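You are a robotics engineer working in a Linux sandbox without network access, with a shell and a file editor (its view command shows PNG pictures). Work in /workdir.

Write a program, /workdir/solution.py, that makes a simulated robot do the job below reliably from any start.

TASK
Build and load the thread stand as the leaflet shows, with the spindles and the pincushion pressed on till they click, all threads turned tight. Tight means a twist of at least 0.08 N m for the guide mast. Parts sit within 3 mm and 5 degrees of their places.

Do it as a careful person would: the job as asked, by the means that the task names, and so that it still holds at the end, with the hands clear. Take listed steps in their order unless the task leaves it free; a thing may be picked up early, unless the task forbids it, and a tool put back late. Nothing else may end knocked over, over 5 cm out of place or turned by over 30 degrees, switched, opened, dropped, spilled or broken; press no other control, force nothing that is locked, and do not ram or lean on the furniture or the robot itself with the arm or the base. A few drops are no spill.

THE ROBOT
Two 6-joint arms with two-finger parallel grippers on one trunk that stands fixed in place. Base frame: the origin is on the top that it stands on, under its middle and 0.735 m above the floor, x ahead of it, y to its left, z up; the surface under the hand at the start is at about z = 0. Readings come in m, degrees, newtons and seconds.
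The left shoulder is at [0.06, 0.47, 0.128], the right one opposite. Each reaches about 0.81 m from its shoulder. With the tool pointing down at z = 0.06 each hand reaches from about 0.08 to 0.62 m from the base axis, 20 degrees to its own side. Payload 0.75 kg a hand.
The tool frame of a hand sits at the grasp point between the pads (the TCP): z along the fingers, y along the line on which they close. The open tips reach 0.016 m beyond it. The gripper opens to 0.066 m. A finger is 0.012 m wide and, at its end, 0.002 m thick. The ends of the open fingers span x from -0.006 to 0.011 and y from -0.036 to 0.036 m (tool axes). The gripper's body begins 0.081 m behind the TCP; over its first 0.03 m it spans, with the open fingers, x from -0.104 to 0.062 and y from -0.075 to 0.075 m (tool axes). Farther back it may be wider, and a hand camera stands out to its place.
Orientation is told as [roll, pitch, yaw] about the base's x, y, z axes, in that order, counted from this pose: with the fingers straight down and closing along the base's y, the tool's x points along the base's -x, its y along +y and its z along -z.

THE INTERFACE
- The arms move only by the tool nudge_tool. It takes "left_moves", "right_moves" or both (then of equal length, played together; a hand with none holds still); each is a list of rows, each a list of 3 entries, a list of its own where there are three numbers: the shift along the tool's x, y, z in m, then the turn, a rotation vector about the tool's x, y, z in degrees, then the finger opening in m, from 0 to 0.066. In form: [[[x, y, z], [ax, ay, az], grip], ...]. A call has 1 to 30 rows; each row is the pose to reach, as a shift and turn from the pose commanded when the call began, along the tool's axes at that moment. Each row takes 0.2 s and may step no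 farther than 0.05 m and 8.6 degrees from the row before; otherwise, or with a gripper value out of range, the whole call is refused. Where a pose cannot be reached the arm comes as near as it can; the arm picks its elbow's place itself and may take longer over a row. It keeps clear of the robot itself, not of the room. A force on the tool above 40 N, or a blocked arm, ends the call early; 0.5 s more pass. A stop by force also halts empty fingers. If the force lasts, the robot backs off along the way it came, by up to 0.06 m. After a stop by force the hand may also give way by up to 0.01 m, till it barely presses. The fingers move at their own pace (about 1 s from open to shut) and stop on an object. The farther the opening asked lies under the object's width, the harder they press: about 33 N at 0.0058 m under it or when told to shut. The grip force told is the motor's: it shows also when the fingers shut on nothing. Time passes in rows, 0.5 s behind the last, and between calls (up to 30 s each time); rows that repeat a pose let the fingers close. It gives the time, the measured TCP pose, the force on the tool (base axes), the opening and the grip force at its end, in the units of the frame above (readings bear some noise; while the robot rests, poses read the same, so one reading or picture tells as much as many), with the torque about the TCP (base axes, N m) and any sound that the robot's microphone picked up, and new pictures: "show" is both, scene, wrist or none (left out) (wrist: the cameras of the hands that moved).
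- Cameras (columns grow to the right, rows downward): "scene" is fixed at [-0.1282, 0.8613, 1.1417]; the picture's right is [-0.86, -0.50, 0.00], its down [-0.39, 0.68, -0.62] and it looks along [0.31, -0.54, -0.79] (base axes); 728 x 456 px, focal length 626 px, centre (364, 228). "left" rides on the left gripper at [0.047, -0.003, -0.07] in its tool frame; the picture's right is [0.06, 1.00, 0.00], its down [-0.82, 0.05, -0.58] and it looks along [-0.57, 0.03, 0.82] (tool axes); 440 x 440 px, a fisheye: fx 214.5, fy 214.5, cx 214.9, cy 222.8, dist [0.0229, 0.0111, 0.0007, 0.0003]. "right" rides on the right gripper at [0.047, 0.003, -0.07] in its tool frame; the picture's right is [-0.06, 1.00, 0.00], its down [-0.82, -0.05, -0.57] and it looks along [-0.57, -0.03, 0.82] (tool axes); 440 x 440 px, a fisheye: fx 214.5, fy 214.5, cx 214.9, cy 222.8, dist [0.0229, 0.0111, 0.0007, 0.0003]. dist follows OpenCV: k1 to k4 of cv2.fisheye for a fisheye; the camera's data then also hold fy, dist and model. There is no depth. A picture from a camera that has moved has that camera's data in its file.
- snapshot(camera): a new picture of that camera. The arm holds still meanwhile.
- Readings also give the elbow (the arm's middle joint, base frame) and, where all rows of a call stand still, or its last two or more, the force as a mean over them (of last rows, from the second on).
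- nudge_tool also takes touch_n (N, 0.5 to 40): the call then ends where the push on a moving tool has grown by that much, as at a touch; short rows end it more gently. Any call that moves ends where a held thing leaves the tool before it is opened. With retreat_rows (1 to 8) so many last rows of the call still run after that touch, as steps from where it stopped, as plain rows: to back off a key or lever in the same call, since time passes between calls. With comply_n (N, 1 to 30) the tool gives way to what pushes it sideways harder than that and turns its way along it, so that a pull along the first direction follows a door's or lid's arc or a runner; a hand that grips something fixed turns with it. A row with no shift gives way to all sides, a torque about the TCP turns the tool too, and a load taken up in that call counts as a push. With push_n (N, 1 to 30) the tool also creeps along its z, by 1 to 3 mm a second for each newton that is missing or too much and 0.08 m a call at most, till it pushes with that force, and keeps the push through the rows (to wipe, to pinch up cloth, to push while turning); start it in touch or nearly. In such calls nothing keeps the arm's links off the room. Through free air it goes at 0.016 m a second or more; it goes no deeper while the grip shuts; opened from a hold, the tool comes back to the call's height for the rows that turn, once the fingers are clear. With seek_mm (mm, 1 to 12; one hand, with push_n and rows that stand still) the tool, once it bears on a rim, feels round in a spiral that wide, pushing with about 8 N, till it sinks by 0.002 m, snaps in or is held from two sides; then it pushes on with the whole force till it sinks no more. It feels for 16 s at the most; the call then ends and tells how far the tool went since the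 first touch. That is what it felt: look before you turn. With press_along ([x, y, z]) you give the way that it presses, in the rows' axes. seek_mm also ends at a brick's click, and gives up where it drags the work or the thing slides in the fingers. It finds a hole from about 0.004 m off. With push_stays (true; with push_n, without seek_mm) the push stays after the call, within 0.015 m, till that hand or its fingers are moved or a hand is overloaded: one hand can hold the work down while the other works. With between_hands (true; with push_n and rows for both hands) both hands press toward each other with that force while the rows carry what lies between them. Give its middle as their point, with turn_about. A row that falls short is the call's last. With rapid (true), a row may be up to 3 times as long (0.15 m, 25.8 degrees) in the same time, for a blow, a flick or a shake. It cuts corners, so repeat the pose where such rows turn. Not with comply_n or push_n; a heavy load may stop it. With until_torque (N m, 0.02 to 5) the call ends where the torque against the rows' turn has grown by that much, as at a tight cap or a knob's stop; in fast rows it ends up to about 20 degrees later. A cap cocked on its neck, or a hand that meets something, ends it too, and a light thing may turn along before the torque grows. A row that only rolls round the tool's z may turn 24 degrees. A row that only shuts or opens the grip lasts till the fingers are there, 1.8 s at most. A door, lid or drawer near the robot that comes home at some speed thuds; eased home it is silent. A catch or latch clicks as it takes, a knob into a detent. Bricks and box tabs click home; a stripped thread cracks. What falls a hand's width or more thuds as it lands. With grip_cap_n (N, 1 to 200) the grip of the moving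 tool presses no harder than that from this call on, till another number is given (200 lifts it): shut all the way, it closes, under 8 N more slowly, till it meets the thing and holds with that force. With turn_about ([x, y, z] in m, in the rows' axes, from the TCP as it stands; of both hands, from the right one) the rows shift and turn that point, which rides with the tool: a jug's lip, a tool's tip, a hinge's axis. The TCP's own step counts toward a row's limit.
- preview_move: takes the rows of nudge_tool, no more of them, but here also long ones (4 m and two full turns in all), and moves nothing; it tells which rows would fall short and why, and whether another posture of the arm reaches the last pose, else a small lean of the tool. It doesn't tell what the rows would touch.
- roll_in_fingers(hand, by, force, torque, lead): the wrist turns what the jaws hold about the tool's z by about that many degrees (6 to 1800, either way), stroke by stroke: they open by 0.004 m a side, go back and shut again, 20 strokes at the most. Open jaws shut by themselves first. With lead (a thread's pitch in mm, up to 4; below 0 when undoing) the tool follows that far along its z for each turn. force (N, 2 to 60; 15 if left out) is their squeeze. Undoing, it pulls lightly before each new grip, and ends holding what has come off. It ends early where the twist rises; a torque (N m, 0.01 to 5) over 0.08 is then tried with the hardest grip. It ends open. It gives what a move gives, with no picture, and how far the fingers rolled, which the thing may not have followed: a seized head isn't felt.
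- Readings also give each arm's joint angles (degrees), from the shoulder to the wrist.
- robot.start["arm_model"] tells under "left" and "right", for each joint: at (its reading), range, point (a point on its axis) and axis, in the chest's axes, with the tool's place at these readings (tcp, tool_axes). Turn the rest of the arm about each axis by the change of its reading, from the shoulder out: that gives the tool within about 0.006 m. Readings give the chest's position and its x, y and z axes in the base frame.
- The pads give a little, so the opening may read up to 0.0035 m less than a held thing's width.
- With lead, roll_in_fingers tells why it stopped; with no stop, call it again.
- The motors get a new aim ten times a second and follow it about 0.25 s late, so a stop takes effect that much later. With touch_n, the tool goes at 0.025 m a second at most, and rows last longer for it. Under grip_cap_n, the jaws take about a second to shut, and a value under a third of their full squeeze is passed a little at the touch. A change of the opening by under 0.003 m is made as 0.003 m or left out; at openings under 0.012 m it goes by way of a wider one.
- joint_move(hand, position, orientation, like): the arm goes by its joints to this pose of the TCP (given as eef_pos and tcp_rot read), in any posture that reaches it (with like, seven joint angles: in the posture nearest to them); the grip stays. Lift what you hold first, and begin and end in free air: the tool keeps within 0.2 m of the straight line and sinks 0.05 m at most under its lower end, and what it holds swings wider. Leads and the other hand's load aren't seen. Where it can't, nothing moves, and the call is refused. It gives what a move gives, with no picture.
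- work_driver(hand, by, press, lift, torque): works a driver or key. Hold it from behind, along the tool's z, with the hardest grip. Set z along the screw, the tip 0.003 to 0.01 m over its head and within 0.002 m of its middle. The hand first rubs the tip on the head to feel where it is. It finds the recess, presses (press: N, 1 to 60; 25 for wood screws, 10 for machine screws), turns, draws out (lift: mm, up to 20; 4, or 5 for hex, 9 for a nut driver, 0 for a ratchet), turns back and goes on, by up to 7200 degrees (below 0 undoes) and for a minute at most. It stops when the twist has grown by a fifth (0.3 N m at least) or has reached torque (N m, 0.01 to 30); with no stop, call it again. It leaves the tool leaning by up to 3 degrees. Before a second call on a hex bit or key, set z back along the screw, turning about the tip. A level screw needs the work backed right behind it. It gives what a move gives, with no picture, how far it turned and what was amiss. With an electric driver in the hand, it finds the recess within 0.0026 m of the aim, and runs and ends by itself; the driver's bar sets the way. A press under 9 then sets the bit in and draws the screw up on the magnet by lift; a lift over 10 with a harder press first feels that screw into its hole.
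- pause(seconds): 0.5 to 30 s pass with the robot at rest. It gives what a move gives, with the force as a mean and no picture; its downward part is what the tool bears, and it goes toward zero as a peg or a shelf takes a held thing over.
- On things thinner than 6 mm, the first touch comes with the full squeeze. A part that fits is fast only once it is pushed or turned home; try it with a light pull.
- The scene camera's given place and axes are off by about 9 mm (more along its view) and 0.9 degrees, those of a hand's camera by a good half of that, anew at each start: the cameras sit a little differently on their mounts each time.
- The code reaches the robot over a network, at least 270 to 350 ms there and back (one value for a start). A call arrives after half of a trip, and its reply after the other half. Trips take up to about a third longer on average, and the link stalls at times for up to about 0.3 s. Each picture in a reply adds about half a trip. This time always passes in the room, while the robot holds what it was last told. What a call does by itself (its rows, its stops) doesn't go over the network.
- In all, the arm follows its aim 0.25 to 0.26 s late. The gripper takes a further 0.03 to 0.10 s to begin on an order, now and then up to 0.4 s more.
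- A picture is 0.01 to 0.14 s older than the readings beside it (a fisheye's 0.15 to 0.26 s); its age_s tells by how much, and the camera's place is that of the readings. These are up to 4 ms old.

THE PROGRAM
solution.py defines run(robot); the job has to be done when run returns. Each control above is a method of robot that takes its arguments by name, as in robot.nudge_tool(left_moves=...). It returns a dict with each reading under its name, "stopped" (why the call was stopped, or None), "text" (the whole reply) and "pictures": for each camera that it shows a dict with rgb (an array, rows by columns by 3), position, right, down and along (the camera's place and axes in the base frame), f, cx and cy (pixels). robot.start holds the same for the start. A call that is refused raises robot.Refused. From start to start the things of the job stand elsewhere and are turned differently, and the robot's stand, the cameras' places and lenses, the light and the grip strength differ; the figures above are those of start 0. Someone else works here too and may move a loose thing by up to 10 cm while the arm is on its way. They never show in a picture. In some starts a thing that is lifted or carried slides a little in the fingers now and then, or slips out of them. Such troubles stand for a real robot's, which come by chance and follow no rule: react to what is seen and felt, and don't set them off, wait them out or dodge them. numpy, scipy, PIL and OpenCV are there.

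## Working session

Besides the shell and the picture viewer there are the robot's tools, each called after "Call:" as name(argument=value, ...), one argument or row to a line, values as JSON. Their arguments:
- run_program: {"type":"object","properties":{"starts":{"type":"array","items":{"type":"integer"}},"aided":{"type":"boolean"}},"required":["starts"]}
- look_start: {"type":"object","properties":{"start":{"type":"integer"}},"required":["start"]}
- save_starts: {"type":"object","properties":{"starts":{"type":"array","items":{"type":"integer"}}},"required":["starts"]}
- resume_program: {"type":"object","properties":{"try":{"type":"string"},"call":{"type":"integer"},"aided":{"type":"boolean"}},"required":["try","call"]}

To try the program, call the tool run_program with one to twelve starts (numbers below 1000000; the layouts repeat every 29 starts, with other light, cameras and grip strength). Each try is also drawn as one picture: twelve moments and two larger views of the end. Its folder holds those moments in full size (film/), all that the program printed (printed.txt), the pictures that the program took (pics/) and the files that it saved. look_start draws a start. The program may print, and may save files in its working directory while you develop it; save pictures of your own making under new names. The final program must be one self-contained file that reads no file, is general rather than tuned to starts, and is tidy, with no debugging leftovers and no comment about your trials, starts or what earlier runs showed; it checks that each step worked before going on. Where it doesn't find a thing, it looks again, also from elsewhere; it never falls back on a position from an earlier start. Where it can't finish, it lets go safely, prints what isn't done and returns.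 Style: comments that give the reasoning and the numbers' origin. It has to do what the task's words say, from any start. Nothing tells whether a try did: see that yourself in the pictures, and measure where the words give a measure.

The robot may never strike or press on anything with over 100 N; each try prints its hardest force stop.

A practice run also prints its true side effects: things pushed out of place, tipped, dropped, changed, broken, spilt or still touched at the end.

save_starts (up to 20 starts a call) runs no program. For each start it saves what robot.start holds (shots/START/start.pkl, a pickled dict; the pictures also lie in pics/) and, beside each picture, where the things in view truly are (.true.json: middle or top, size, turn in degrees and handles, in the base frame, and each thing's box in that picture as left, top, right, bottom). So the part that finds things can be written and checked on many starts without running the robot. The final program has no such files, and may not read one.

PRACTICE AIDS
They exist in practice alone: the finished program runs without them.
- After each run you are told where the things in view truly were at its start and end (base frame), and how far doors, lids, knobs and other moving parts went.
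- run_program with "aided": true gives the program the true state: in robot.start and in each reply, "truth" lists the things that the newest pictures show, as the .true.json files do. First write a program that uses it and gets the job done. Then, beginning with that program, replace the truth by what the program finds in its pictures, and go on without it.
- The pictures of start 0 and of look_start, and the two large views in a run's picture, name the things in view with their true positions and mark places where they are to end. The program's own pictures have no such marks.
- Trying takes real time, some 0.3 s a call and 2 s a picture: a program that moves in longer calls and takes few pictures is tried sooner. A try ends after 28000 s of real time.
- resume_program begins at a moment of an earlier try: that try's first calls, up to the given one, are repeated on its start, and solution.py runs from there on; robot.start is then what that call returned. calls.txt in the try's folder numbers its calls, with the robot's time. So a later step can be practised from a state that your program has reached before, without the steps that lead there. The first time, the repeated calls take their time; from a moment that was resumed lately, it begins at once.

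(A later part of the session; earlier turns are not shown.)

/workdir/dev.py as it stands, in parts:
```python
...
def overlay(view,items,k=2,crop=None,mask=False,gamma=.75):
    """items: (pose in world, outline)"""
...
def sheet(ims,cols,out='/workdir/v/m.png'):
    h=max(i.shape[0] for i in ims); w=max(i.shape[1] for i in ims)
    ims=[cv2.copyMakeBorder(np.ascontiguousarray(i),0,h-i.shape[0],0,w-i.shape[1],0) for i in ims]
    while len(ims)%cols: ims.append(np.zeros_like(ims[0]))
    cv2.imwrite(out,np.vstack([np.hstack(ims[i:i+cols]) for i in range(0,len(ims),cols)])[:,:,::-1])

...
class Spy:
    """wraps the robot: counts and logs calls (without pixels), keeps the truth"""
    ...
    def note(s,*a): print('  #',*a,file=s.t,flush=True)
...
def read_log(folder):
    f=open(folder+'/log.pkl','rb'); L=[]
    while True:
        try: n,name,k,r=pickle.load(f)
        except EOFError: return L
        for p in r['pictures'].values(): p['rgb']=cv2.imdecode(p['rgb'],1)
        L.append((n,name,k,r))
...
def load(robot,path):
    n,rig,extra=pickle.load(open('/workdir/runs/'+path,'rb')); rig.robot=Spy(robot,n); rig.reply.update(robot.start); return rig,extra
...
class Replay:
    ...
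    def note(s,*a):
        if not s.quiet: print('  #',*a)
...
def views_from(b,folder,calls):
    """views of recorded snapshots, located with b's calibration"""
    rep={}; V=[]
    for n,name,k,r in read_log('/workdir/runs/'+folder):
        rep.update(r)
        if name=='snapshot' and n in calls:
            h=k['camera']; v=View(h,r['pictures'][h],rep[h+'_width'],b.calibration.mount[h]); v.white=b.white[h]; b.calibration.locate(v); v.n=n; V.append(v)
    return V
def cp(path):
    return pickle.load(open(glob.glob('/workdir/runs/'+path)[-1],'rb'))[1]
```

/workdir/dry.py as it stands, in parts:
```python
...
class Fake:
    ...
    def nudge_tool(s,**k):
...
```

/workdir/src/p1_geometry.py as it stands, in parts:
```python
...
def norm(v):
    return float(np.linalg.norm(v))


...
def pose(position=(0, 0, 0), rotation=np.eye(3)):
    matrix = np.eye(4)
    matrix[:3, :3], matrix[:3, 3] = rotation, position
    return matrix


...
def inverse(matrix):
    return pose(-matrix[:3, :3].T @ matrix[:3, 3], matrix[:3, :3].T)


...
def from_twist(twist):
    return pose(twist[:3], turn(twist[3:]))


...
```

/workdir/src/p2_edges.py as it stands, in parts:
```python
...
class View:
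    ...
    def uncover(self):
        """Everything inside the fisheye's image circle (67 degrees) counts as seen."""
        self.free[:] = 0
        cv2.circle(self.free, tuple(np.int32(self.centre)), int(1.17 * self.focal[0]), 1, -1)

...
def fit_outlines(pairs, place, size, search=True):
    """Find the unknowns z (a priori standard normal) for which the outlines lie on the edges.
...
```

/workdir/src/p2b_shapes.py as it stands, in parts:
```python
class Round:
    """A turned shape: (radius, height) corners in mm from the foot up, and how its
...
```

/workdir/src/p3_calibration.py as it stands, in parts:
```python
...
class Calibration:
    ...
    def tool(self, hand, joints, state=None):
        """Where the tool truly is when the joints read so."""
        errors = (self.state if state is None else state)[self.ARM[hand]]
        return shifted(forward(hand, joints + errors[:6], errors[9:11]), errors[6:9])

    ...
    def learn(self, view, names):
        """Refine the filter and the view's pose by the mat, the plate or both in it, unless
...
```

Call:
run_program(
  starts=[4,3],
  aided=true,
)

```text
start 4: the program ran to its end; ended at 581 s after 141 calls; force stops 2, the hardest at 42 N; side effects: cones mast0 is still touched; picture: runs/022_start4/film.png
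truly, at the start (base frame, m): thread stand base middle [0.38, 0.05, 0.024], turned -90.0 degrees; cone holder middle [0.388, 0.336, 0.024], turned -87.0 degrees; quilting thread cone middle [0.446, -0.465, 0.033], turned 110.0 degrees; large metal bobbin middle [0.347, -0.378, 0.015], turned 7.0 degrees; cone holder middle [0.436, 0.492, 0.02], turned -64.0 degrees; quilting thread cone middle [0.494, -0.021, 0.042], turned -147.0 degrees; large metal bobbin middle [0.321, -0.111, 0.015], turned -1.0 degrees; cone holder middle [0.368, 0.234, 0.024], turned -155.0 degrees; quilting thread cone middle [0.432, -0.34, 0.042], turned 3.0 degrees; large metal bobbin middle [0.348, -0.218, 0.015], turned -172.0 degrees; thread guide bar middle [0.224, 0.317, 0.014], turned -137.0 degrees; steel spindle middle [0.47, 0.375, 0.058], turned 90.0 degrees; steel spindle middle [0.47, 0.33, 0.058], turned 90.0 degrees; steel spindle middle [0.47, 0.285, 0.058], turned 90.0 degrees; guide mast middle [0.47, 0.42, 0.088], turned 90.0 degrees; guide mast middle [0.47, 0.24, 0.088], turned 90.0 degrees
truly, at the end (base frame, m): thread stand base middle [0.261, 0.183, 0.024], turned -88.0 degrees; cone holder middle [0.388, 0.336, 0.024], turned -87.0 degrees; quilting thread cone middle [0.446, -0.465, 0.033], turned 110.0 degrees; large metal bobbin middle [0.347, -0.378, 0.015], turned 6.0 degrees; cone holder middle [0.436, 0.493, 0.02], turned -65.0 degrees; quilting thread cone middle [0.494, -0.021, 0.042], turned -147.0 degrees; large metal bobbin middle [0.321, -0.111, 0.015], turned -1.0 degrees; cone holder middle [0.371, 0.442, 0.024], turned -94.0 degrees; quilting thread cone middle [0.432, -0.34, 0.042], turned 3.0 degrees; large metal bobbin middle [0.348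, -0.218, 0.015], turned -173.0 degrees; thread guide bar middle [0.212, 0.327, 0.014], turned -163.0 degrees; steel spindle middle [0.47, 0.375, 0.058], turned 90.0 degrees; steel spindle middle [0.47, 0.33, 0.058], turned 90.0 degrees; steel spindle middle [0.47, 0.285, 0.058], turned 90.0 degrees; guide mast middle [0.303, 0.294, 0.098], turned 86.0 degrees; guide mast middle [0.29, 0.285, 0.03], turned 51.0 degrees
mast: the mast doesn't get tight
mast: the left hand was stopped: stopped in row 4 (left hand): the force on the tool passed its limit at 41 N (the readings are from after the stop); the commanded pose is now the measured one
mast: the left hand was stopped: stopped in row 6 (left hand): the force on the tool passed its limit at 42 N (the readings are from after the stop); the commanded pose is now the measured one
mast: the mast doesn't get tight
mast: no mast is found
mast: no mast is found
mast: no mast is found
mast: no mast is found
GAVE UP the mast isn't mounted
calls 141 cpu 21 t 581.3

start 3: the program ran to its end; ended at 333 s after 163 calls; force stops 0; side effects: none; picture: runs/022_start3/film.png
truly, at the start (base frame, m): thread stand base middle [0.38, 0.05, 0.024], turned -90.0 degrees; cone holder middle [0.405, 0.416, 0.024], turned 72.0 degrees; quilting thread cone middle [0.451, -0.47, 0.033], turned 84.0 degrees; large metal bobbin middle [0.327, -0.177, 0.015], turned 62.0 degrees; cone holder middle [0.342, 0.257, 0.024], turned -73.0 degrees; quilting thread cone middle [0.511, 0.086, 0.042], turned 54.0 degrees; large metal bobbin middle [0.358, -0.294, 0.015], turned -152.0 degrees; cone holder middle [0.531, 0.435, 0.024], turned -178.0 degrees; quilting thread cone middle [0.497, -0.316, 0.042], turned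 164.0 degrees; large metal bobbin middle [0.359, -0.368, 0.015], turned 177.0 degrees; thread guide bar middle [0.249, 0.126, 0.014], turned 105.0 degrees; steel spindle middle [0.47, 0.375, 0.058], turned 90.0 degrees; steel spindle middle [0.47, 0.33, 0.058], turned 90.0 degrees; steel spindle middle [0.47, 0.285, 0.058], turned 90.0 degrees; guide mast middle [0.47, 0.42, 0.088], turned 90.0 degrees; guide mast middle [0.47, 0.24, 0.088], turned 90.0 degrees
truly, at the end (base frame, m): thread stand base middle [0.328, 0.2, 0.024], turned -72.0 degrees; cone holder middle [0.405, 0.416, 0.024], turned 72.0 degrees; quilting thread cone middle [0.451, -0.47, 0.033], turned 84.0 degrees; large metal bobbin middle [0.327, -0.177, 0.015], turned 62.0 degrees; cone holder middle [0.321, 0.436, 0.024], turned -43.0 degrees; quilting thread cone middle [0.511, 0.086, 0.042], turned 54.0 degrees; large metal bobbin middle [0.358, -0.294, 0.015], turned -152.0 degrees; cone holder middle [0.531, 0.435, 0.024], turned -178.0 degrees; quilting thread cone middle [0.497, -0.316, 0.042], turned 164.0 degrees; large metal bobbin middle [0.359, -0.368, 0.015], turned 177.0 degrees; thread guide bar middle [0.266, 0.031, 0.014], turned 105.0 degrees; steel spindle middle [0.47, 0.375, 0.058], turned 90.0 degrees; steel spindle middle [0.47, 0.33, 0.058], turned 90.0 degrees; steel spindle middle [0.47, 0.285, 0.058], turned 90.0 degrees; guide mast middle [0.47, 0.42, 0.088], turned 89.0 degrees; guide mast middle [0.47, 0.24, 0.088], turned 90.0 degrees
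mast: the fingers met 0 mm instead of the guide bar
mast: the guide bar is no longer where it was
mast: the mast lies otherwise than it seemed
mast: the fingers met 9 mm instead of the mast
mast: the fingers met 0 mm instead of the mast
mast: the fingers met 0 mm instead of the mast
mast: the mast lies otherwise than it seemed
mast: the fingers met 0 mm instead of the mast
GAVE UP the mast isn't mounted
calls 163 cpu 34 t 332.4
```

```bash
cd /workdir && cat > tr.sh <<'E'
#!/bin/bash
# tr.sh run from to [all]: notes between two call numbers
awk -v a=$2 -v b=$3 -v all=$4 '/^[0-9]/{n=$1} n>=a && n<=b { if ($0 ~ /^  # learn/ && all!="all" && all!="learn") next; if ($0 ~ /^  #/) {sub(/^  # /,""); print n": "$0} else if (all=="all" || all=="calls" && $2!="snapshot" || $0 ~ /STOP/) print }' /workdir/runs/$1/trace.txt | sed 's/nudge_tool //; s/_moves.:/:/g; s/  */ /g; s/\[ /[/g' | cut -c1-${W:-190}
E
chmod +x tr.sh; ./tr.sh 022_start4 42 141; echo; ./tr.sh 022_start3 46 170
```

```text
43: sight cone holder [-0.75 0.51 0.62] tilt 0 merit 0.81
45: sight cone holder [-0.2 0.05 0.58] tilt 0 merit 0.85
46: pick cone holder left [0.13 -0.21 1.38] [0.13 -0.21 1.38] lean 0
49: in hand cone holder [0.7 -0.07 0.28 0.02 3.44 -0. ] [40.] [41]
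51: in hand cone holder [-0.07 0.04 0.18 0.03 0.32 0. ] [36.] [41]
53: in hand cone holder [-0.27 -0. 0.33 -0. -0.25 -0. ] [36.] [41]
54: put down cone holder [-0.77 -0.77 -0.89]
58: sight cone holder [0.69 -0.35 0.77] tilt 0 merit 0.74
63: handle left [-1.12 -0.8 0.36]
68: handle right [1.03 -0.45 -0.11]
80: slid [289.6 160.43] -105.10305072948643 True
80: fetch mast left 0.0/0.0
83: sight rack [0.83 1.24 1.5 ] tilt 0 merit 0.78
85: sight rack [0.12 -0.29 0.93] tilt 1 merit 0.92
86: pick mast left [0.26 0.32 0.54] [0.26 0.32 0.54] lean 1
89: in hand mast [-0.07 -0.05 0.66 -0.16 -1.02 0. ] [33.] [47]
92: in hand mast [-0.23 0.05 0.55 0.07 -0.58 0. ] [31.] [47]
95: peck mast aim [0. 0. 0.] before [0.14 -0.52 -0. ] at [-0.36 0.73 -0. ] sunk 0.3
98: in hand mast [0.58 -0.02 1.1 0.11 -0. 0. ] [33.] [48]
101: peck mast aim [-0.01 -0.39 -0. ] before [-0.6 -0.06 -0. ] at [1.42 5.32 -0. ] sunk -3.2
104: in hand mast [1.13 -0.04 2.03 -0.14 -1.14 0. ] [43.] [50]
107: peck mast aim [-0.01 -0.39 -0. ] before [-0.04 1.4 -0. ] at [-0.37 1.08 -0. ] sunk 3.4
107: down mast [0.5 -0.15 -5.64] [1.4 0.2 11.9] []
109: screw 870.0 None
110: screw 647.0 None
111: screw 301.0 None
112 roll_in_fingers {'hand': 'left', 'by': 900, 'lead': 1.0, 'torque': 0.15} t473.0 [387.2 253.6 143.5] [-1.3, 2.1, -137.0] F[-1.6, 0.0, -0.3] T[0.02, 0.0, 0.0] w62.6 f0 STOP:the twist at th
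112: screw 164.0 the twist at the wrist rose to the torque asked for
113 roll_in_fingers {'hand': 'left', 'by': 360, 'lead': 1.0, 'torque': 0.15} t490.1 [391.5 256.5 143.1] [-1.7, 2.4, -156.0] F[0.8, 0.3, 1.7] T[-0.09, 0.1, -0.04] w0.0 f26 STOP:the grip shut 
113: screw 18.0 the grip shut on nothing
113: TROUBLE the mast doesn't get tight
113: checkpoint trouble0_113 113
113: fetch mast left 0.2/0.0
116: sight rack [-0.34 -1.9 0.4 ] tilt 1 merit 0.69
118: sight rack [0.09 0.41 0.71] tilt 2 merit 0.81
119: pick mast left [-1.31 -0.21 1.52] [-1.31 -0.21 1.52] lean 2
122: in hand mast [-1.28 0.42 0.21 -0.47 0.03 -0. ] [36.] [50]
125: in hand mast [-1.88 -0.31 -0.05 0.96 -1.25 -0. ] [25.] [49]
126 {'left: 9} t517.7 [374. 253.5 188.8] [1.5, -4.3, -37.6] F[-3.3, 1.0, 1.0] T[-0.08, -0.09, 0.03] w12.5 f32 STOP:stopped in row 4 (left hand): the force on the tool passed its limit at 41 
126: TROUBLE the left hand was stopped: stopped in row 4 (left hand): the force on the tool passed its limit at 41 N (the readings are from after the stop); the commanded pose is now the mea
126: checkpoint trouble0_126 126
129: in hand mast [-1.74 -0.06 -2.16 0.71 1.51 -0. ] [25.] [51]
132 {'left: 9} t528.1 [346.1 257.1 164.3] [2.5, -3.7, -36.4] F[-2.1, 1.8, 3.7] T[0.01, -0.09, 0.01] w12.5 f33 STOP:stopped in row 6 (left hand): the force on the tool passed its limit at 42 
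132: TROUBLE the left hand was stopped: stopped in row 6 (left hand): the force on the tool passed its limit at 42 N (the readings are from after the stop); the commanded pose is now the mea
132: checkpoint trouble0_132 132
135: in hand mast [1. -0.33 0.25 -0.25 4.92 0. ] [19.] [54]
135: in hand mast [-7.81 -0.34 0.94 0.21 -3.66 0. ] [29.] [52]
138: peck mast aim [0. 0. 0.] before [-1.13 -1.72 -0. ] at [-1.22 -1.57 -0. ] sunk 4.1
138: down mast [-1.1 0.48 -5. ] [5.5 -4.5 3. ] []
140 roll_in_fingers {'hand': 'left', 'by': 900, 'lead': 1.0, 'torque': 0.15} t556.8 [312.3 272.5 146.6] [-0.8, 3.5, -91.2] F[3.2, -2.4, 1.4] T[0.09, 0.14, 0.0] w21.8 f0 STOP:the twist at the
140: screw 60.0 the twist at the wrist rose to the torque asked for
141 roll_in_fingers {'hand': 'left', 'by': 360, 'lead': 1.0, 'torque': 0.15} t581.3 [313.1 273.3 143.7] [1.1, 2.8, -57.1] F[-0.1, -0.8, 1.4] T[0.02, 0.14, 0.01] w0.0 f10 STOP:the grip shut o
141: screw 26.0 the grip shut on nothing
141: TROUBLE the mast doesn't get tight
141: checkpoint trouble0_141 141
141: TROUBLE no mast is found
141: checkpoint trouble0_141 141
141: TROUBLE no mast is found
141: checkpoint trouble0_141 141
141: TROUBLE no mast is found
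141: checkpoint trouble0_141 141
141: TROUBLE no mast is found
141: checkpoint trouble0_141 141

47: pick guide bar left [-1.01 0.27 -1.83] [-0.94 0.11 -1.82] lean 1
51: TROUBLE the fingers met 0 mm instead of the guide bar
51: checkpoint trouble0_51 51
51: slide to [288. 176.] -90.00000000000001 ['guide bar', 'cone holder'] 7.95043119358225e-06
51: aside guide bar left [249.5 132.91 18.95] [140. 140. 0.] 1.0
53: sight guide bar [-7.48 -1.99 1.38] tilt 1 merit 0.43
53: TROUBLE the guide bar is no longer where it was
53: checkpoint trouble0_53 53
55: found guide bar [267.51 32.64 14.14] tilt 0 merit 0.57
55: slide to [324. 208.] -59.99999999999999 ['cone holder'] 0.09586895329620468
55: aside cone holder left [343.09 258.76 24.21] [320. 440. 9.] 0.7
57: sight cone holder [-0.11 0.05 1.08] tilt 0 merit 0.75
59: sight cone holder [-0.01 0.3 0.61] tilt 0 merit 0.79
60: pick cone holder left [-0.45 1.59 -1.15] [-0.45 1.59 -1.15] lean 0
63: in hand cone holder [-0.44 0.04 1.43 0.23 1.88 -0. ] [39.] [42]
65: in hand cone holder [-0.16 -0.02 0.34 -0.08 0.31 0. ] [39.] [42]
67: in hand cone holder [-0.09 -0. 0.18 0.05 -0.28 -0. ] [39.] [42]
68: put down cone holder [-1.46 1.41 0.18]
72: sight cone holder [-0.23 -0.23 0.82] tilt 0 merit 0.77
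77: handle left [-0.5 -0.24 0.18]
82: handle right [2.14 1.34 0.09]
86 {'left: 11, 'right: 11} t183.3 [253.1 226.5 45.8] [-2.4, 3.0, 0.5] F[0.8, -0.8, 0.6] T[0.19, 0.12, -0.07] w0.0 f25 STOP:stopped in row 6 (left hand): the held thing left the tool; the com
94: slid [342.95 184.6 ] -68.47061295878918 True
94: slide to [324. 208.] -75.00000000000003 [] 0.0012214998450635884
100: handle left [-0.89 0.07 0.35]
105: handle right [0.09 -1.64 0.14]
116: slid [329.2 201.35] -71.30538686772867 True
116: fetch mast left 0.0/0.0
119: sight rack [-1.2 -0.43 24. ] tilt 0 merit 0.71
120: TROUBLE the mast lies otherwise than it seemed
120: checkpoint trouble0_120 120
120: fetch mast left 0.0/0.0
122: sight rack [-0.46 0.24 -1.69] tilt 1 merit 0.55
124: sight rack [-0.02 0.14 -2.54] tilt 2 merit 0.75
126: pick mast left [-1.44 0.57 -2.33] [0.92 -1.89 2.77] lean 2
130: TROUBLE the fingers met 9 mm instead of the mast
130: checkpoint trouble0_130 130
130: fetch mast left 0.0/0.0
132: sight rack [-0.38 0.05 -2.64] tilt 2 merit 0.75
134: sight rack [0.35 0.38 -1.54] tilt 3 merit 0.81
135: pick mast left [0.95 0.82 3.39] [0.95 0.82 3.39] lean 3
139: TROUBLE the fingers met 0 mm instead of the mast
139: checkpoint trouble0_139 139
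139: fetch mast left 0.0/0.0
141: sight rack [-0.08 0.06 -1.86] tilt 4 merit 0.81
143: sight rack [0.18 0.4 -0.92] tilt 5 merit 0.84
145: pick mast left [-0.16 0.4 -1.7 ] [0.72 0.55 -0.48] lean 5
149: TROUBLE the fingers met 0 mm instead of the mast
149: checkpoint trouble0_149 149
149: fetch mast left 0.0/0.0
151: sight rack [0.01 0.4 -2.86] tilt 6 merit 0.85
153: sight rack [0.61 0.03 -2.45] tilt 11 merit 0.89
154: TROUBLE the mast lies otherwise than it seemed
154: checkpoint trouble0_154 154
154: fetch mast left 0.1/0.0
156: sight rack [-0.92 -0.15 -0.63] tilt 8 merit 0.86
158: sight rack [0.6 -0.03 -1.93] tilt 5 merit 0.90
159: pick mast left [0.06 0.87 -0.09] [0.06 0.87 -0.09] lean 5
163: TROUBLE the fingers met 0 mm instead of the mast
163: checkpoint trouble0_163 163
```

```bash
cd /workdir && W=330 ./tr.sh 022_start4 89 113 all; ./tr.sh 022_start3 38 47 learn | grep -v found
```

```text
89 snapshot {'camera': 'left'} 
89: learn ('mat', 'plate') [27. 68.] [27 76] 1.0
89: in hand mast [-0.07 -0.05 0.66 -0.16 -1.02 0. ] [33.] [47]
90 {'left: 20} t188.7 [372.4 250.6 189.4] [1.3, 0.1, -38.6] F[0.6, -0.7, 3.2] T[0.08, 0.19, 0.0] w12.5 f33 
91 {'left: 5} t190.6 [370.9 251.7 172.7] [1.3, 0.0, -38.6] F[4.1, -2.0, 2.7] T[0.09, 0.16, -0.01] w12.5 f33 
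92 snapshot {'camera': 'left'} 
92: learn ('mat', 'plate') [41. 161.] [45 196] 2.2
92: in hand mast [-0.23 0.05 0.55 0.07 -0.58 0. ] [31.] [47]
93 {'left: 4} t192.8 [370.1 251.7 166.3] [1.2, 0.1, -38.6] F[0.0, -0.1, 2.0] T[0.16, 0.12, -0.01] w12.5 f33 
94 {'left: 4} t194.6 [370.6 250.8 156.7] [1.2, 0.7, -38.8] F[-0.2, 0.8, 1.0] T[0.04, 0.17, 0.01] w12.5 f33 
95 {'left: 4} t196.3 [371. 251.1 154.1] [1.4, 0.3, -38.8] F[-0.3, 1.4, 13.5] T[0.16, 0.32, 0.04] w12.5 f33 
95: peck mast aim [0. 0. 0.] before [0.14 -0.52 -0. ] at [-0.36 0.73 -0. ] sunk 0.3
96 {'left: 3} t197.7 [370.1 251.1 157.1] [1.6, 0.9, -38.6] F[-3.0, 3.3, -3.7] T[-0.08, -0.14, -0.03] w12.5 f33 
97 {'left: 6} t199.9 [368.8 251.8 180.5] [1.2, -0.3, -38.8] F[0.8, 0.4, -4.2] T[-0.05, -0.22, -0.03] w12.5 f33 
98 snapshot {'camera': 'left'} 
98: learn ('mat', 'plate') [42. 172.] [46 202] 2.6
98: in hand mast [0.58 -0.02 1.1 0.11 -0. 0. ] [33.] [48]
99 {'left: 6} t202.5 [371.2 250.1 166.3] [1.1, 0.0, -38.8] F[0.3, -1.1, 1.7] T[0.1, 0.21, -0.02] w12.5 f33 
100 {'left: 4} t204.2 [370.9 251.3 159.1] [1.4, 0.4, -38.8] F[-3.5, 3.8, 3.3] T[-0.18, -0.19, 0.02] w12.5 f33 
101 {'left: 5} t206.1 [373.7 249. 158.7] [1.5, -0.6, -38.6] F[2.5, -1.2, 15.8] T[0.1, 0.25, 0.0] w12.5 f33 
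101: peck mast aim [-0.01 -0.39 -0. ] before [-0.6 -0.06 -0. ] at [1.42 5.32 -0. ] sunk -3.2
102 {'left: 3} t207.5 [369.5 251. 160.2] [1.4, 1.1, -38.6] F[-4.8, 3.7, -3.7] T[-0.12, -0.14, 0.0] w12.5 f33 
103 {'left: 5} t209.4 [369.2 250.5 177.6] [1.4, 0.0, -38.6] F[1.3, -0.5, -4.3] T[-0.08, -0.2, 0.03] w12.5 f33 
104 snapshot {'camera': 'left'} 
104: learn ('mat', 'plate') [42. 174.] [46 198] 1.9
104: in hand mast [1.13 -0.04 2.03 -0.14 -1.14 0. ] [43.] [50]
105 {'left: 4} t211.6 [372.2 250.1 167.6] [1.3, 1.8, -38.7] F[-5.6, 3.4, -2.0] T[-0.06, -0.2, -0.03] w12.5 f34 
106 {'left: 4} t213.3 [372.9 249.7 162.5] [1.3, 1.4, -38.7] F[1.1, -0.2, 2.5] T[0.17, 0.13, -0.04] w12.5 f32 
107 {'left: 6} t215.3 [372.5 250.2 153.8] [1.3, 1.3, -38.7] F[1.4, 0.2, 11.9] T[0.2, 0.27, 0.0] w12.5 f32 
107: peck mast aim [-0.01 -0.39 -0. ] before [-0.04 1.4 -0. ] at [-0.37 1.08 -0. ] sunk 3.4
107: down mast [0.5 -0.15 -5.64] [1.4 0.2 11.9] []
108 {'left: 2} t216.7 [372.5 250.3 153.9] [1.3, 1.1, -38.7] F[3.0, -3.7, 6.1] T[0.3, 0.21, 0.03] w12.5 f33 
109 roll_in_fingers {'hand': 'left', 'by': 900, 'lead': 1.0, 'torque': 0.15} t289.0 [371.6 251. 147.1] [-1.4, -0.3, 164.8] F[2.7, -1.9, 1.0] T[0.12, 0.17, -0.01] w62.4 f0 fingers rolled: 870.0 strokes: 6
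109: screw 870.0 None
110 roll_in_fingers {'hand': 'left', 'by': 900, 'lead': 1.0, 'torque': 0.15} t360.3 [371.8 249.9 144.7] [-0.7, 1.4, -122.5] F[0.8, 0.1, 0.8] T[0.06, 0.09, 0.02] w41.9 f0 fingers rolled: 647.0 strokes: 6
110: screw 647.0 None
111 roll_in_fingers {'hand': 'left', 'by': 900, 'lead': 1.0, 'torque': 0.15} t432.9 [373.6 248.1 145.6] [-2.0, 0.5, 179.8] F[2.2, -0.8, 0.0] T[0.02, -0.01, 0.02] w65.9 f0 fingers rolled: 301.0 strokes: 5
111: screw 301.0 None
112 roll_in_fingers {'hand': 'left', 'by': 900, 'lead': 1.0, 'torque': 0.15} t473.0 [387.2 253.6 143.5] [-1.3, 2.1, -137.0] F[-1.6, 0.0, -0.3] T[0.02, 0.0, 0.0] w62.6 f0 STOP:the twist at the wrist rose to the torque asked for fingers rolled: 164.0 strokes: 3 stopped: the twist at the wrist rose to the torque asked for
112: screw 164.0 the twist at the wrist rose to the torque asked for
113 roll_in_fingers {'hand': 'left', 'by': 360, 'lead': 1.0, 'torque': 0.15} t490.1 [391.5 256.5 143.1] [-1.7, 2.4, -156.0] F[0.8, 0.3, 1.7] T[-0.09, 0.1, -0.04] w0.0 f26 STOP:the grip shut on nothing fingers rolled: 18.0 strokes: 1 stopped: the grip shut on nothing
113: screw 18.0 the grip shut on nothing
113: TROUBLE the mast doesn't get tight
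113: checkpoint trouble0_113 113
113: fetch mast left 0.2/0.0
41: learn ['mat'] [34.] [38] 2.2
41: learn ['mat'] [66.] [76] 1.3
41: learn ['mat'] [95.] [101] 2.9
41: learn ['mat'] [38.] [42] 0.9
41: learn ['mat'] [37.] [39] 1.2
41: learn ['mat'] [38.] [39] 0.9
41: learn ['mat'] [79.] [87] 1.5
41: learn ['mat'] [88.] [96] 2.2
41: learn ['mat'] [85.] [96] 0.8
41: learn ['mat'] [118.] [129] 1.5
41: learn ['mat'] [40.] [47] 1.1
41: learn ['mat'] [49.] [55] 2.3
41: learn ['mat'] [32.] [36] 3.5
41: learn ['mat'] [65.] [77] 1.6
41: learn ('mat', 'plate') [22. 214.] [23 222] 2.1
41: learn ('mat', 'plate') [50. 180.] [58 190] 3.5
41: learn ('mat', 'plate') [87. 178.] [92 181] 2.9
41: learn ('mat', 'plate') [38. 170.] [41 179] 1.1
41: learn ('mat', 'plate') [38. 109.] [40 110] 1.6
41: learn ('mat', 'plate') [38. 0.] [39 0] 0.7
41: learn ('mat', 'plate') [59. 204.] [61 215] 1.3
41: learn ('mat', 'plate') [65. 210.] [71 222] 2.9
41: learn ('mat', 'plate') [66. 164.] [74 170] 1.5
41: learn ('mat', 'plate') [108. 132.] [119 132] 1.5
41: learn ('mat', 'plate') [36. 203.] [43 220] 1.9
41: learn ('mat', 'plate') [49. 104.] [55 109] 1.5
41: learn ('mat', 'plate') [32. 0.] [36 0] 2.2
41: learn ('mat', 'plate') [36. 102.] [50 107] 2.1
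41: slide to [288. 176.] -90.00000000000001 ['guide bar', 'cone holder'] 7.95043119358225e-06
41: aside guide bar left [252.06 127.07 15.02] [140. 120. 0.] 1.0
43: learn ('mat', 'plate') [28. 104.] [28 114] 2.3
43: sight guide bar [-1.62 3.53 1.45] tilt 1 merit 0.68
45: learn ('mat', 'plate') [21. 73.] [22 76] 1.8
45: sight guide bar [-0.94 2.31 2.48] tilt 1 merit 0.48
47: pick guide bar left [-1.01 0.27 -1.83] [-0.94 0.11 -1.82] lean 1
```

```bash
cd /workdir && python3 - <<'E'
from dev import *
fs=sorted(glob.glob('runs/022_start4/ov_*mast*'))[:6]; print(fs)
sheet([cv2.imread(f)[200:700,190:690,::-1] for f in fs],3)
E
```

```text
['runs/022_start4/ov_0089_mast.jpg', 'runs/022_start4/ov_0092_mast.jpg', 'runs/022_start4/ov_0098_mast.jpg', 'runs/022_start4/ov_0104_mast.jpg', 'runs/022_start4/ov_0122_mast.jpg', 'runs/022_start4/ov_0125_mast.jpg']
```

View /workdir/v/m.png

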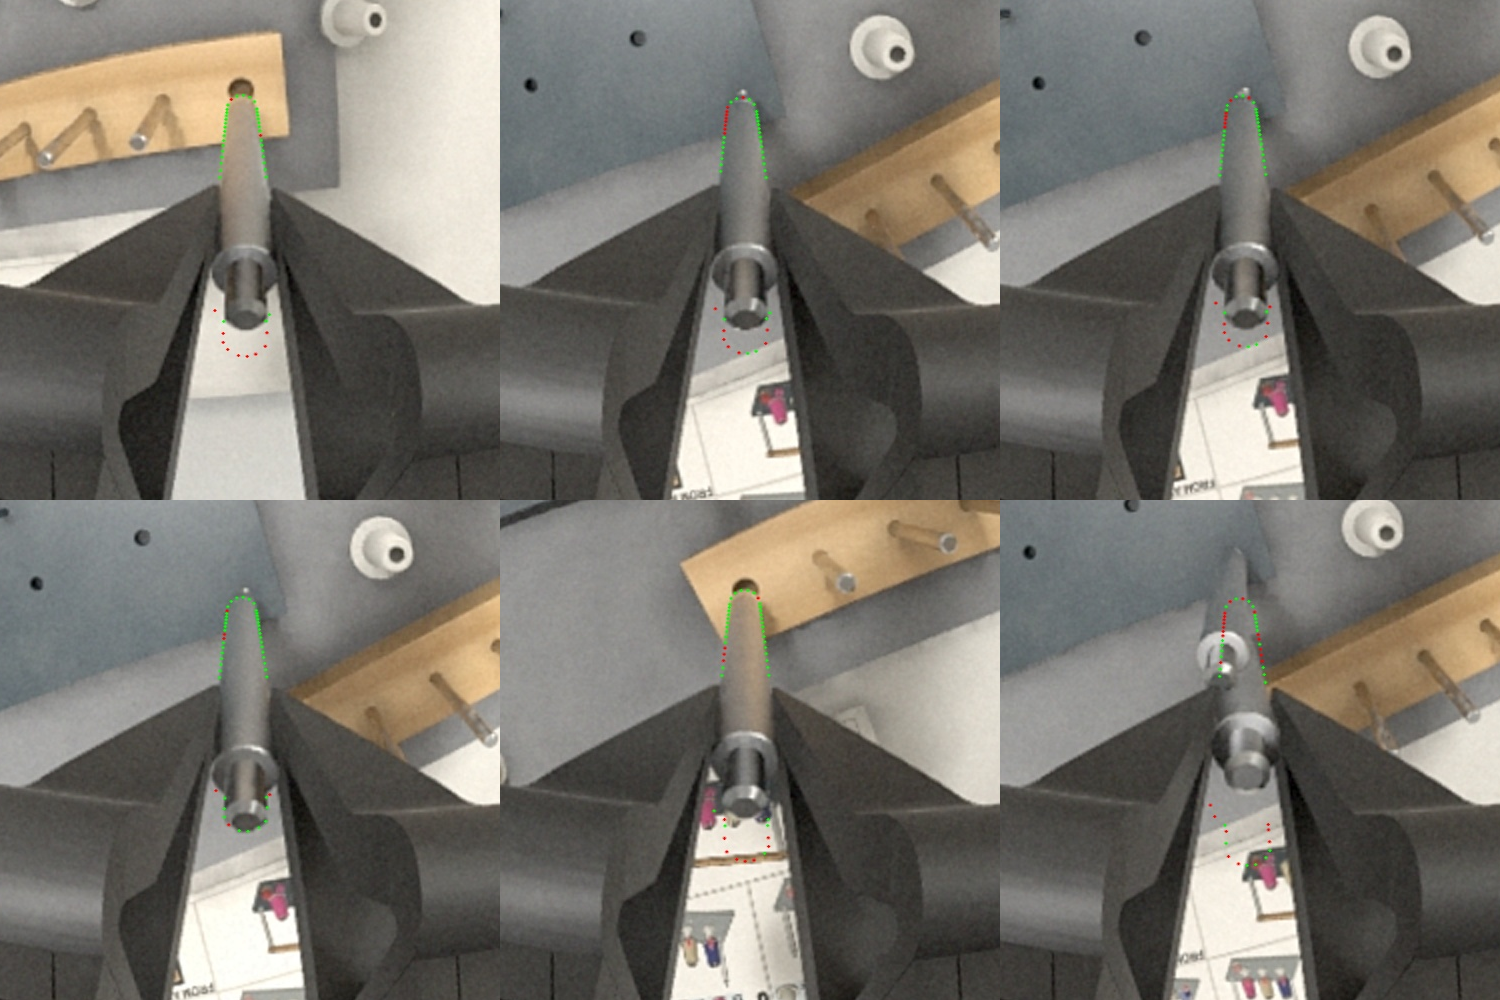

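```bash
cd /workdir && python3 - <<'E'
from dev import *
L=read_log('runs/022_start4'); s=pickle.load(open('shots/4/start.pkl','rb'))
print([(j['range']) for j in s['arm_model']['left']['joints']] if 'joints' in s['arm_model']['left'] else s['arm_model']['left'].keys())
for n,name,k,r in L:
    if n in(104,108): print(n,r.get('left_joint angles'),[t for t in r.get('truth',[]) if 'mast' in t['name'] or 'base' in t['name']])
E
cat > solution.py <<'E'
import sys
sys.path.insert(0,'/workdir')
from dev import *
def run(robot):
    r=Spy(robot,108); rep=robot.start
    def show(tag,rep):
        T=[(t['name'][:9],t['centre'],t.get('yaw'),t.get('tilt')) for t in rep.get('truth',[]) if ('mast' in t['name'] and t['centre'][0]<.44) or 'base' in t['name']]
        print(tag,rep['t'],np.array(rep['left_eef_pos'])*1e3,rep['left_joint angles'][6],rep['left_ft_force'],rep['left_wrist_torque'][2],rep['left_width'],(rep['stopped'] or '')[:70],rep.get('heard'),T if tag=='open' else '')
    def roll(by,grip,step=24,dz=0,**k):
        n=int(np.ceil(abs(by)/step)); return r.nudge_tool(left_moves=[[[0,0,dz*(i+1)/n],[0,0,by*(i+1)/n],grip] for i in range(n)],**k)
    q=rep['left_joint angles'][6]
    rep=roll(-(150-q),0); show('back',rep)
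    for i in range(7):
        q=rep['left_joint angles'][6]
        try: rep=roll(q+150,0,dz=.0008,until_torque=.1)
        except robot.Refused as e: print(e); rep=roll(q+150,0,until_torque=.1)
        show('turn',rep)
        rep=r.nudge_tool(left_moves=[[[0,0,0],[0,0,0],.022]],show='scene'); show('open',rep)
        q=rep['left_joint angles'][6]
        rep=roll(-(150-q),.022)
        rep=r.nudge_tool(left_moves=[[[0,0,0],[0,0,0],0]]); show('shut',rep)
E
```

```text
dict_keys(['at', 'range', 'point', 'axis', 'slides', 'tcp', 'tool_axes'])
104 None [{'name': 'thread stand base', 'centre': [0.295, 0.162, 0.024], 'size': [0.26, 0.13, 0.03], 'yaw': -105.0, 'tilt': 0, 'foot_top_z': [0.009, 0.039]}, {'name': 'guide mast', 'centre': [0.369, 0.254, 0.125], 'size': [0.014, 0.014, 0.149], 'yaw': 69.0, 'tilt': 0, 'foot_top_z': [0.051, 0.2]}, {'name': 'guide mast', 'centre': [0.47, 0.24, 0.088], 'size': [0.014, 0.014, 0.149], 'yaw': 90.0, 'tilt': 0, 'foot_top_z': [0.013, 0.162]}]
108 [35.8, 6.5, 0.0, 96.2, -1.4, 78.4, -2.6] [{'name': 'thread stand base', 'centre': [0.297, 0.162, 0.024], 'size': [0.26, 0.13, 0.03], 'yaw': -106.0, 'tilt': 0, 'foot_top_z': [0.009, 0.039]}, {'name': 'guide mast', 'centre': [0.372, 0.255, 0.102], 'size': [0.014, 0.014, 0.149], 'yaw': 69.0, 'tilt': 0, 'foot_top_z': [0.027, 0.176]}, {'name': 'guide mast', 'centre': [0.47, 0.24, 0.088], 'size': [0.014, 0.014, 0.149], 'yaw': 90.0, 'tilt': 0, 'foot_top_z': [0.013, 0.162]}]
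```

Call:
resume_program(
  try="022_start4",
  call=108,
  aided=true,
)

```text
start 4: the program ran to its end; ended at 279 s after 29 calls; force stops 0; side effects: cones mast0 is still touched; picture: runs/023_start4/film.png
truly, at the start (base frame, m): thread stand base middle [0.38, 0.05, 0.024], turned -90.0 degrees; cone holder middle [0.388, 0.336, 0.024], turned -87.0 degrees; quilting thread cone middle [0.446, -0.465, 0.033], turned 110.0 degrees; large metal bobbin middle [0.347, -0.378, 0.015], turned 7.0 degrees; cone holder middle [0.436, 0.492, 0.02], turned -64.0 degrees; quilting thread cone middle [0.494, -0.021, 0.042], turned -147.0 degrees; large metal bobbin middle [0.321, -0.111, 0.015], turned -1.0 degrees; cone holder middle [0.368, 0.234, 0.024], turned -155.0 degrees; quilting thread cone middle [0.432, -0.34, 0.042], turned 3.0 degrees; large metal bobbin middle [0.348, -0.218, 0.015], turned -172.0 degrees; thread guide bar middle [0.224, 0.317, 0.014], turned -137.0 degrees; steel spindle middle [0.47, 0.375, 0.058], turned 90.0 degrees; steel spindle middle [0.47, 0.33, 0.058], turned 90.0 degrees; steel spindle middle [0.47, 0.285, 0.058], turned 90.0 degrees; guide mast middle [0.47, 0.42, 0.088], turned 90.0 degrees; guide mast middle [0.47, 0.24, 0.088], turned 90.0 degrees
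truly, at the end (base frame, m): thread stand base middle [0.297, 0.162, 0.024], turned -106.0 degrees; cone holder middle [0.388, 0.336, 0.024], turned -87.0 degrees; quilting thread cone middle [0.446, -0.465, 0.033], turned 110.0 degrees; large metal bobbin middle [0.347, -0.378, 0.015], turned 6.0 degrees; cone holder middle [0.436, 0.492, 0.02], turned -64.0 degrees; quilting thread cone middle [0.494, -0.021, 0.042], turned -147.0 degrees; large metal bobbin middle [0.321, -0.111, 0.015], turned -1.0 degrees; cone holder middle [0.371, 0.442, 0.024], turned -94.0 degrees; quilting thread cone middle [0.432, -0.34, 0.042], turned 3.0 degrees; large metal bobbin middle [0.348, -0.218, 0.015], turned -173.0 degrees; thread guide bar middle [0.224, 0.317, 0.014], turned -137.0 degrees; steel spindle middle [0.47, 0.375, 0.058], turned 90.0 degrees; steel spindle middle [0.47, 0.33, 0.058], turned 90.0 degrees; steel spindle middle [0.47, 0.285, 0.058], turned 90.0 degrees; guide mast middle [0.372, 0.255, 0.098], turned 68.0 degrees; guide mast middle [0.47, 0.24, 0.088], turned 90.0 degrees
7 250.3 153.6] 148.9 [1.2, -1.5, 0.8] -0.05 0.0126  None 
turn 222.9 [372.9 250.4 153.1] -148.5 [0.4, 0.1, -1.3] -0.01 0.0126  None 
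open 224.2 [372.9 250.4 153.1] -148.6 [1.2, -0.3, 0.3] 0.03 0.0225  None [('thread st', [0.297, 0.162, 0.024], -106.0, 0), ('guide mas', [0.372, 0.254, 0.101], 131.0, 0)]
shut 229.2 [372.6 250.6 153.1] 149.4 [1.6, -1.9, -0.3] -0.01 0.0126  None 
turn 232.7 [372.7 250.2 152.7] -149.3 [1.1, -0.1, -0.3] 0.03 0.0125  None 
open 234.1 [372.6 250.2 152.7] -149.5 [0.0, 0.5, -1.5] 0.0 0.0225  None [('thread st', [0.297, 0.162, 0.024], -106.0, 0), ('guide mas', [0.372, 0.254, 0.1], -169.0, 0)]
shut 238.9 [372.6 250.5 152.9] 149.7 [1.6, -1.1, -0.4] 0.01 0.0125  None 
turn 242.8 [372.7 250.3 152.3] -149.4 [2.8, -1.2, 1.6] 0.06 0.0125  None 
open 244.1 [372.6 250.3 152.2] -149.8 [3.7, -2.9, 1.8] 0.01 0.0225  None [('thread st', [0.297, 0.162, 0.024], -106.0, 0), ('guide mas', [0.372, 0.254, 0.099], -110.0, 0)]
shut 249.0 [372.5 250.7 151.9] 149.8 [1.1, -1.0, 0.1] 0.0 0.0125  None 
turn 252.9 [372.5 250.3 151.5] -149.4 [0.5, -0.6, -0.1] -0.02 0.0125  None 
open 254.2 [372.5 250.3 151.4] -149.6 [4.2, -1.5, 2.0] -0.01 0.0225  None [('thread st', [0.297, 0.162, 0.024], -106.0, 0), ('guide mas', [0.372, 0.255, 0.098], -50.0, 0)]
shut 259.0 [372.5 250.5 151.3] 149.7 [2.3, -2.0, 1.6] -0.04 0.0125  None 
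turn 262.8 [373.1 250.7 151.4] -103.5 [-0.9, 0.8, 1.3] -0.11 0.0126 stopped in row 13 (left hand): the torque grew by the amount asked; th None 
open 264.0 [373.1 250.7 151.3] -102.7 [2.7, -1.0, 1.5] -0.02 0.0225  None [('thread st', [0.297, 0.162, 0.024], -106.0, 0), ('guide mas', [0.372, 0.255, 0.098], 84.0, 0)]
shut 268.6 [372.6 250.6 151.3] 150.1 [2.6, -0.5, 1.6] -0.04 0.0126  None 
turn 269.9 [372.7 250.5 151.3] 140.0 [-3.1, 1.0, 0.1] -0.05 0.0126 stopped in row 3 (left hand): the torque grew by the amount asked; the None 
open 271.2 [372.7 250.5 151.3] 140.7 [1.1, -1.3, 1.5] -0.03 0.0225  None [('thread st', [0.297, 0.162, 0.024], -106.0, 0), ('guide mas', [0.372, 0.254, 0.098], 90.0, 0)]
shut 273.8 [372.7 250.5 151.2] 150.2 [1.6, -2.0, 1.3] -0.04 0.0127  None 
turn 275.3 [372.8 250.6 151.2] 113.4 [-1.1, 0.5, 0.6] -0.06 0.0127 stopped in row 3 (left hand): the torque grew by the amount asked; the None 
open 276.5 [372.9 250.5 151.2] 113.8 [0.2, 0.7, 0.1] -0.01 0.0225  None [('thread st', [0.297, 0.162, 0.024], -106.0, 0), ('guide mas', [0.372, 0.254, 0.098], 68.0, 0)]
shut 279.1 [372.6 250.7 151.3] 150.0 [-0.9, 0.5, 0.0] 0.0 0.0125  None
```

```bash
cd /workdir && grep STOP runs/023_start4/trace.txt | head -1 | cut -c100-700; grep -n "" runs/023_start4/calls.txt | sed -n '124,131p' | cut -c1-150; cat > solution.py <<'E'
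import sys
sys.path.insert(0,'/workdir')
from dev import *
def run(robot):
    r=Spy(robot,125); rep=robot.start
    def show(tag,rep):
        T=[(t['centre'][2],t.get('yaw')) for t in rep.get('truth',[]) if ('mast' in t['name'] and t['centre'][0]<.44) or 'base' in t['name']]
        r.note('>',tag,rep['left_joint angles'][6],rep['left_wrist_torque'][2],(rep['stopped'] or '')[:50],rep.get('heard'),T)
    def roll(by,grip,step=24,dz=0,still=0,**k):
        n=int(np.ceil(abs(by)/step)); return r.nudge_tool(left_moves=[[[0,0,dz*min(i+1,n)/n],[0,0,by*min(i+1,n)/n],grip] for i in range(n+still)],**k)
    show('start',rep)
    rep=roll(150,0); show('turn',rep)
    for i in range(14):
        rep=roll(10,0,5,still=4); show('turn',rep)
    rep=r.nudge_tool(left_moves=[[[0,0,0],[0,0,0],.022]],show='scene'); show('open',rep)
    rep=roll(-280,.022)
    rep=r.nudge_tool(left_moves=[[[0,0,0],[0,0,0],0]]); show('shut',rep)
    for i in range(4):
        rep=roll(30,0,5,still=4); show('turn',rep)
    for i in range(12):
        rep=roll(-8,0,5,still=4); show('back',rep)
E
```

```text
6] F[-0.9, 0.8, 1.3] T[-0.45, -0.26, -0.11] w12.6 f33 STOP:stopped in row 13 (left hand): the torque grew by the amount asked; the commanded pose is now the measured one stopped in row 13 (left hand): the torque grew by the amount asked; the commanded pose is now the measured one
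124:124 257.8 s nudge_tool
125:125 259.0 s nudge_tool
126:126 262.8 s nudge_tool
127:127 264.0 s nudge_tool
128:128 267.3 s nudge_tool
129:129 268.6 s nudge_tool
130:130 269.9 s nudge_tool
131:131 271.2 s nudge_tool
```

Call:
resume_program(
  try="023_start4",
  call=125,
  aided=true,
)

```text
start 4: the program ran to its end; ended at 332 s after 34 calls; force stops 0; side effects: cones mast0 is still touched; picture: runs/024_start4/film.png
truly, at the start (base frame, m): thread stand base middle [0.38, 0.05, 0.024], turned -90.0 degrees; cone holder middle [0.388, 0.336, 0.024], turned -87.0 degrees; quilting thread cone middle [0.446, -0.465, 0.033], turned 110.0 degrees; large metal bobbin middle [0.347, -0.378, 0.015], turned 7.0 degrees; cone holder middle [0.436, 0.492, 0.02], turned -64.0 degrees; quilting thread cone middle [0.494, -0.021, 0.042], turned -147.0 degrees; large metal bobbin middle [0.321, -0.111, 0.015], turned -1.0 degrees; cone holder middle [0.368, 0.234, 0.024], turned -155.0 degrees; quilting thread cone middle [0.432, -0.34, 0.042], turned 3.0 degrees; large metal bobbin middle [0.348, -0.218, 0.015], turned -172.0 degrees; thread guide bar middle [0.224, 0.317, 0.014], turned -137.0 degrees; steel spindle middle [0.47, 0.375, 0.058], turned 90.0 degrees; steel spindle middle [0.47, 0.33, 0.058], turned 90.0 degrees; steel spindle middle [0.47, 0.285, 0.058], turned 90.0 degrees; guide mast middle [0.47, 0.42, 0.088], turned 90.0 degrees; guide mast middle [0.47, 0.24, 0.088], turned 90.0 degrees
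truly, at the end (base frame, m): thread stand base middle [0.297, 0.162, 0.024], turned -106.0 degrees; cone holder middle [0.388, 0.336, 0.024], turned -87.0 degrees; quilting thread cone middle [0.446, -0.465, 0.033], turned 110.0 degrees; large metal bobbin middle [0.347, -0.378, 0.015], turned 6.0 degrees; cone holder middle [0.436, 0.492, 0.02], turned -65.0 degrees; quilting thread cone middle [0.494, -0.021, 0.042], turned -147.0 degrees; large metal bobbin middle [0.321, -0.111, 0.015], turned -1.0 degrees; cone holder middle [0.371, 0.442, 0.024], turned -94.0 degrees; quilting thread cone middle [0.432, -0.34, 0.042], turned 3.0 degrees; large metal bobbin middle [0.348, -0.218, 0.015], turned -173.0 degrees; thread guide bar middle [0.224, 0.317, 0.014], turned -137.0 degrees; steel spindle middle [0.47, 0.375, 0.058], turned 90.0 degrees; steel spindle middle [0.47, 0.33, 0.058], turned 90.0 degrees; steel spindle middle [0.47, 0.285, 0.058], turned 90.0 degrees; guide mast middle [0.372, 0.254, 0.098], turned 157.0 degrees; guide mast middle [0.47, 0.24, 0.088], turned 90.0 degrees
```

```bash
cd /workdir && grep '# >' runs/024_start4/trace.txt | cut -c6-
```

```text
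 start 149.7 -0.01  None [(0.024, -106.0), (0.098, -50.0)]
 turn 0.2 -0.01  None [(0.024, -106.0), (0.098, 161.0)]
 turn -10.1 0.01  None [(0.024, -106.0), (0.098, 151.0)]
 turn -20.1 0.01  None [(0.024, -106.0), (0.098, 141.0)]
 turn -29.7 0.02  None [(0.024, -106.0), (0.098, 131.0)]
 turn -39.9 0.05  None [(0.024, -106.0), (0.098, 121.0)]
 turn -49.6 0.05  None [(0.024, -106.0), (0.098, 111.0)]
 turn -60.0 0.05  None [(0.024, -106.0), (0.098, 101.0)]
 turn -69.8 0.05  None [(0.024, -106.0), (0.098, 91.0)]
 turn -79.6 0.09  None [(0.024, -106.0), (0.098, 82.0)]
 turn -88.9 0.19  None [(0.024, -106.0), (0.098, 75.0)]
 turn -98.6 0.22  None [(0.024, -106.0), (0.098, 68.0)]
 turn -109.1 0.14  None [(0.024, -106.0), (0.098, 68.0)]
 turn -119.7 0.03  None [(0.024, -106.0), (0.098, 68.0)]
 turn -128.6 0.2  None [(0.024, -106.0), (0.098, 68.0)]
 turn -139.4 0.09  None [(0.024, -106.0), (0.098, 68.0)]
 open -139.9 0.01  None [(0.024, -106.0), (0.098, 68.0)]
 shut 139.8 0.01  None [(0.024, -106.0), (0.098, 68.0)]
 turn 111.2 0.21  None [(0.024, -106.0), (0.098, 68.0)]
 turn 80.7 0.15  None [(0.024, -106.0), (0.098, 68.0)]
 turn 51.5 0.2  None [(0.024, -106.0), (0.098, 68.0)]
 turn 21.3 0.18  None [(0.024, -106.0), (0.098, 68.0)]
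 back 26.7 -0.12  None [(0.024, -106.0), (0.098, 68.0)]
 back 34.4 -0.2  None [(0.024, -106.0), (0.098, 73.0)]
 back 42.6 -0.13  None [(0.024, -106.0), (0.098, 81.0)]
 back 50.9 -0.09  None [(0.024, -106.0), (0.098, 89.0)]
 back 59.3 -0.05  None [(0.024, -106.0), (0.098, 98.0)]
 back 67.3 -0.06  None [(0.024, -106.0), (0.098, 106.0)]
 back 75.3 0.0  None [(0.024, -106.0), (0.098, 115.0)]
 back 83.4 -0.03  None [(0.024, -106.0), (0.098, 123.0)]
 back 91.2 -0.05  None [(0.024, -106.0), (0.098, 131.0)]
 back 99.2 -0.01  None [(0.024, -106.0), (0.098, 140.0)]
 back 107.3 -0.03  None [(0.024, -106.0), (0.098, 148.0)]
 back 115.4 -0.01  None [(0.024, -106.0), (0.098, 157.0)]
```

```bash
cd /workdir
cat > t45.py <<'E'
from dev import *
b=cp('022_start4/cp_trouble0_113.pkl'); L={n:r for n,_,_,r in read_log('runs/022_start4')}
ims=[]
shape=Round([(7, 0), (7, 136), (3.8, 136), (3.8, 148), (3, 149)], ANY_SHADE,[(7,136,ANY_SHADE),(3,149,ANY_SHADE)],spacing=2)
for v in views_from(b,'022_start4',(89,92,104,122)):
    b.learn(v)
    t=[t for t in L[v.n]['truth'] if 'mast' in t['name']]; t=min(t,key=lambda t:norm(np.array(t['centre'][:2])-v.tool[:2,3])+(t['centre'][2]<.1)); v.uncover()
    M=pose((*v.tool[:2,3],t['foot_top_z'][0]))
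    cam=inverse(v.camera); sp=np.r_[.003,.003,.0001,.01,.01,0]
    part=lambda z:M@from_twist(sp*z)
    fit=fit_outlines([(v,shape.outline)],lambda z:[cam@part(z)],6); print(v.n,t['centre'],t['tilt'],t['foot_top_z'],fit.found,fit.seen,sp*fit.z*1e3,(inverse(v.tool)@part(fit.z))[:3,3]*1e3)
    ims.append(overlay(v,[(part(fit.z),shape.outline)],k=4,crop=(215,205,85))[:,150:530])
sheet(ims,4)
E
python3 t45.py
```

```text
89 [0.469, 0.419, 0.142] 1 [0.068, 0.217] [88.] [108] [  2.1    1.58   0.01  10.63 -25.33   0.  ] [ -4.06   0.11 126.5 ]
92 [0.371, 0.255, 0.12] 0 [0.046, 0.195] [82.] [109] [-1.8  -0.21  0.01 -7.38  5.39  0.  ] [ -2.19  -0.5  126.75]
104 [0.369, 0.254, 0.125] 0 [0.051, 0.2] [87.] [109] [-0.82 -0.22  0.   -6.31  0.55  0.  ] [ -2.97  -0.21 126.62]
122 [0.469, 0.242, 0.138] 1 [0.063, 0.212] [71.] [107] [ -2.87  -0.89  -0.01 -17.77  -8.13  -0.  ] [ -1.42   1.77 125.9 ]
```

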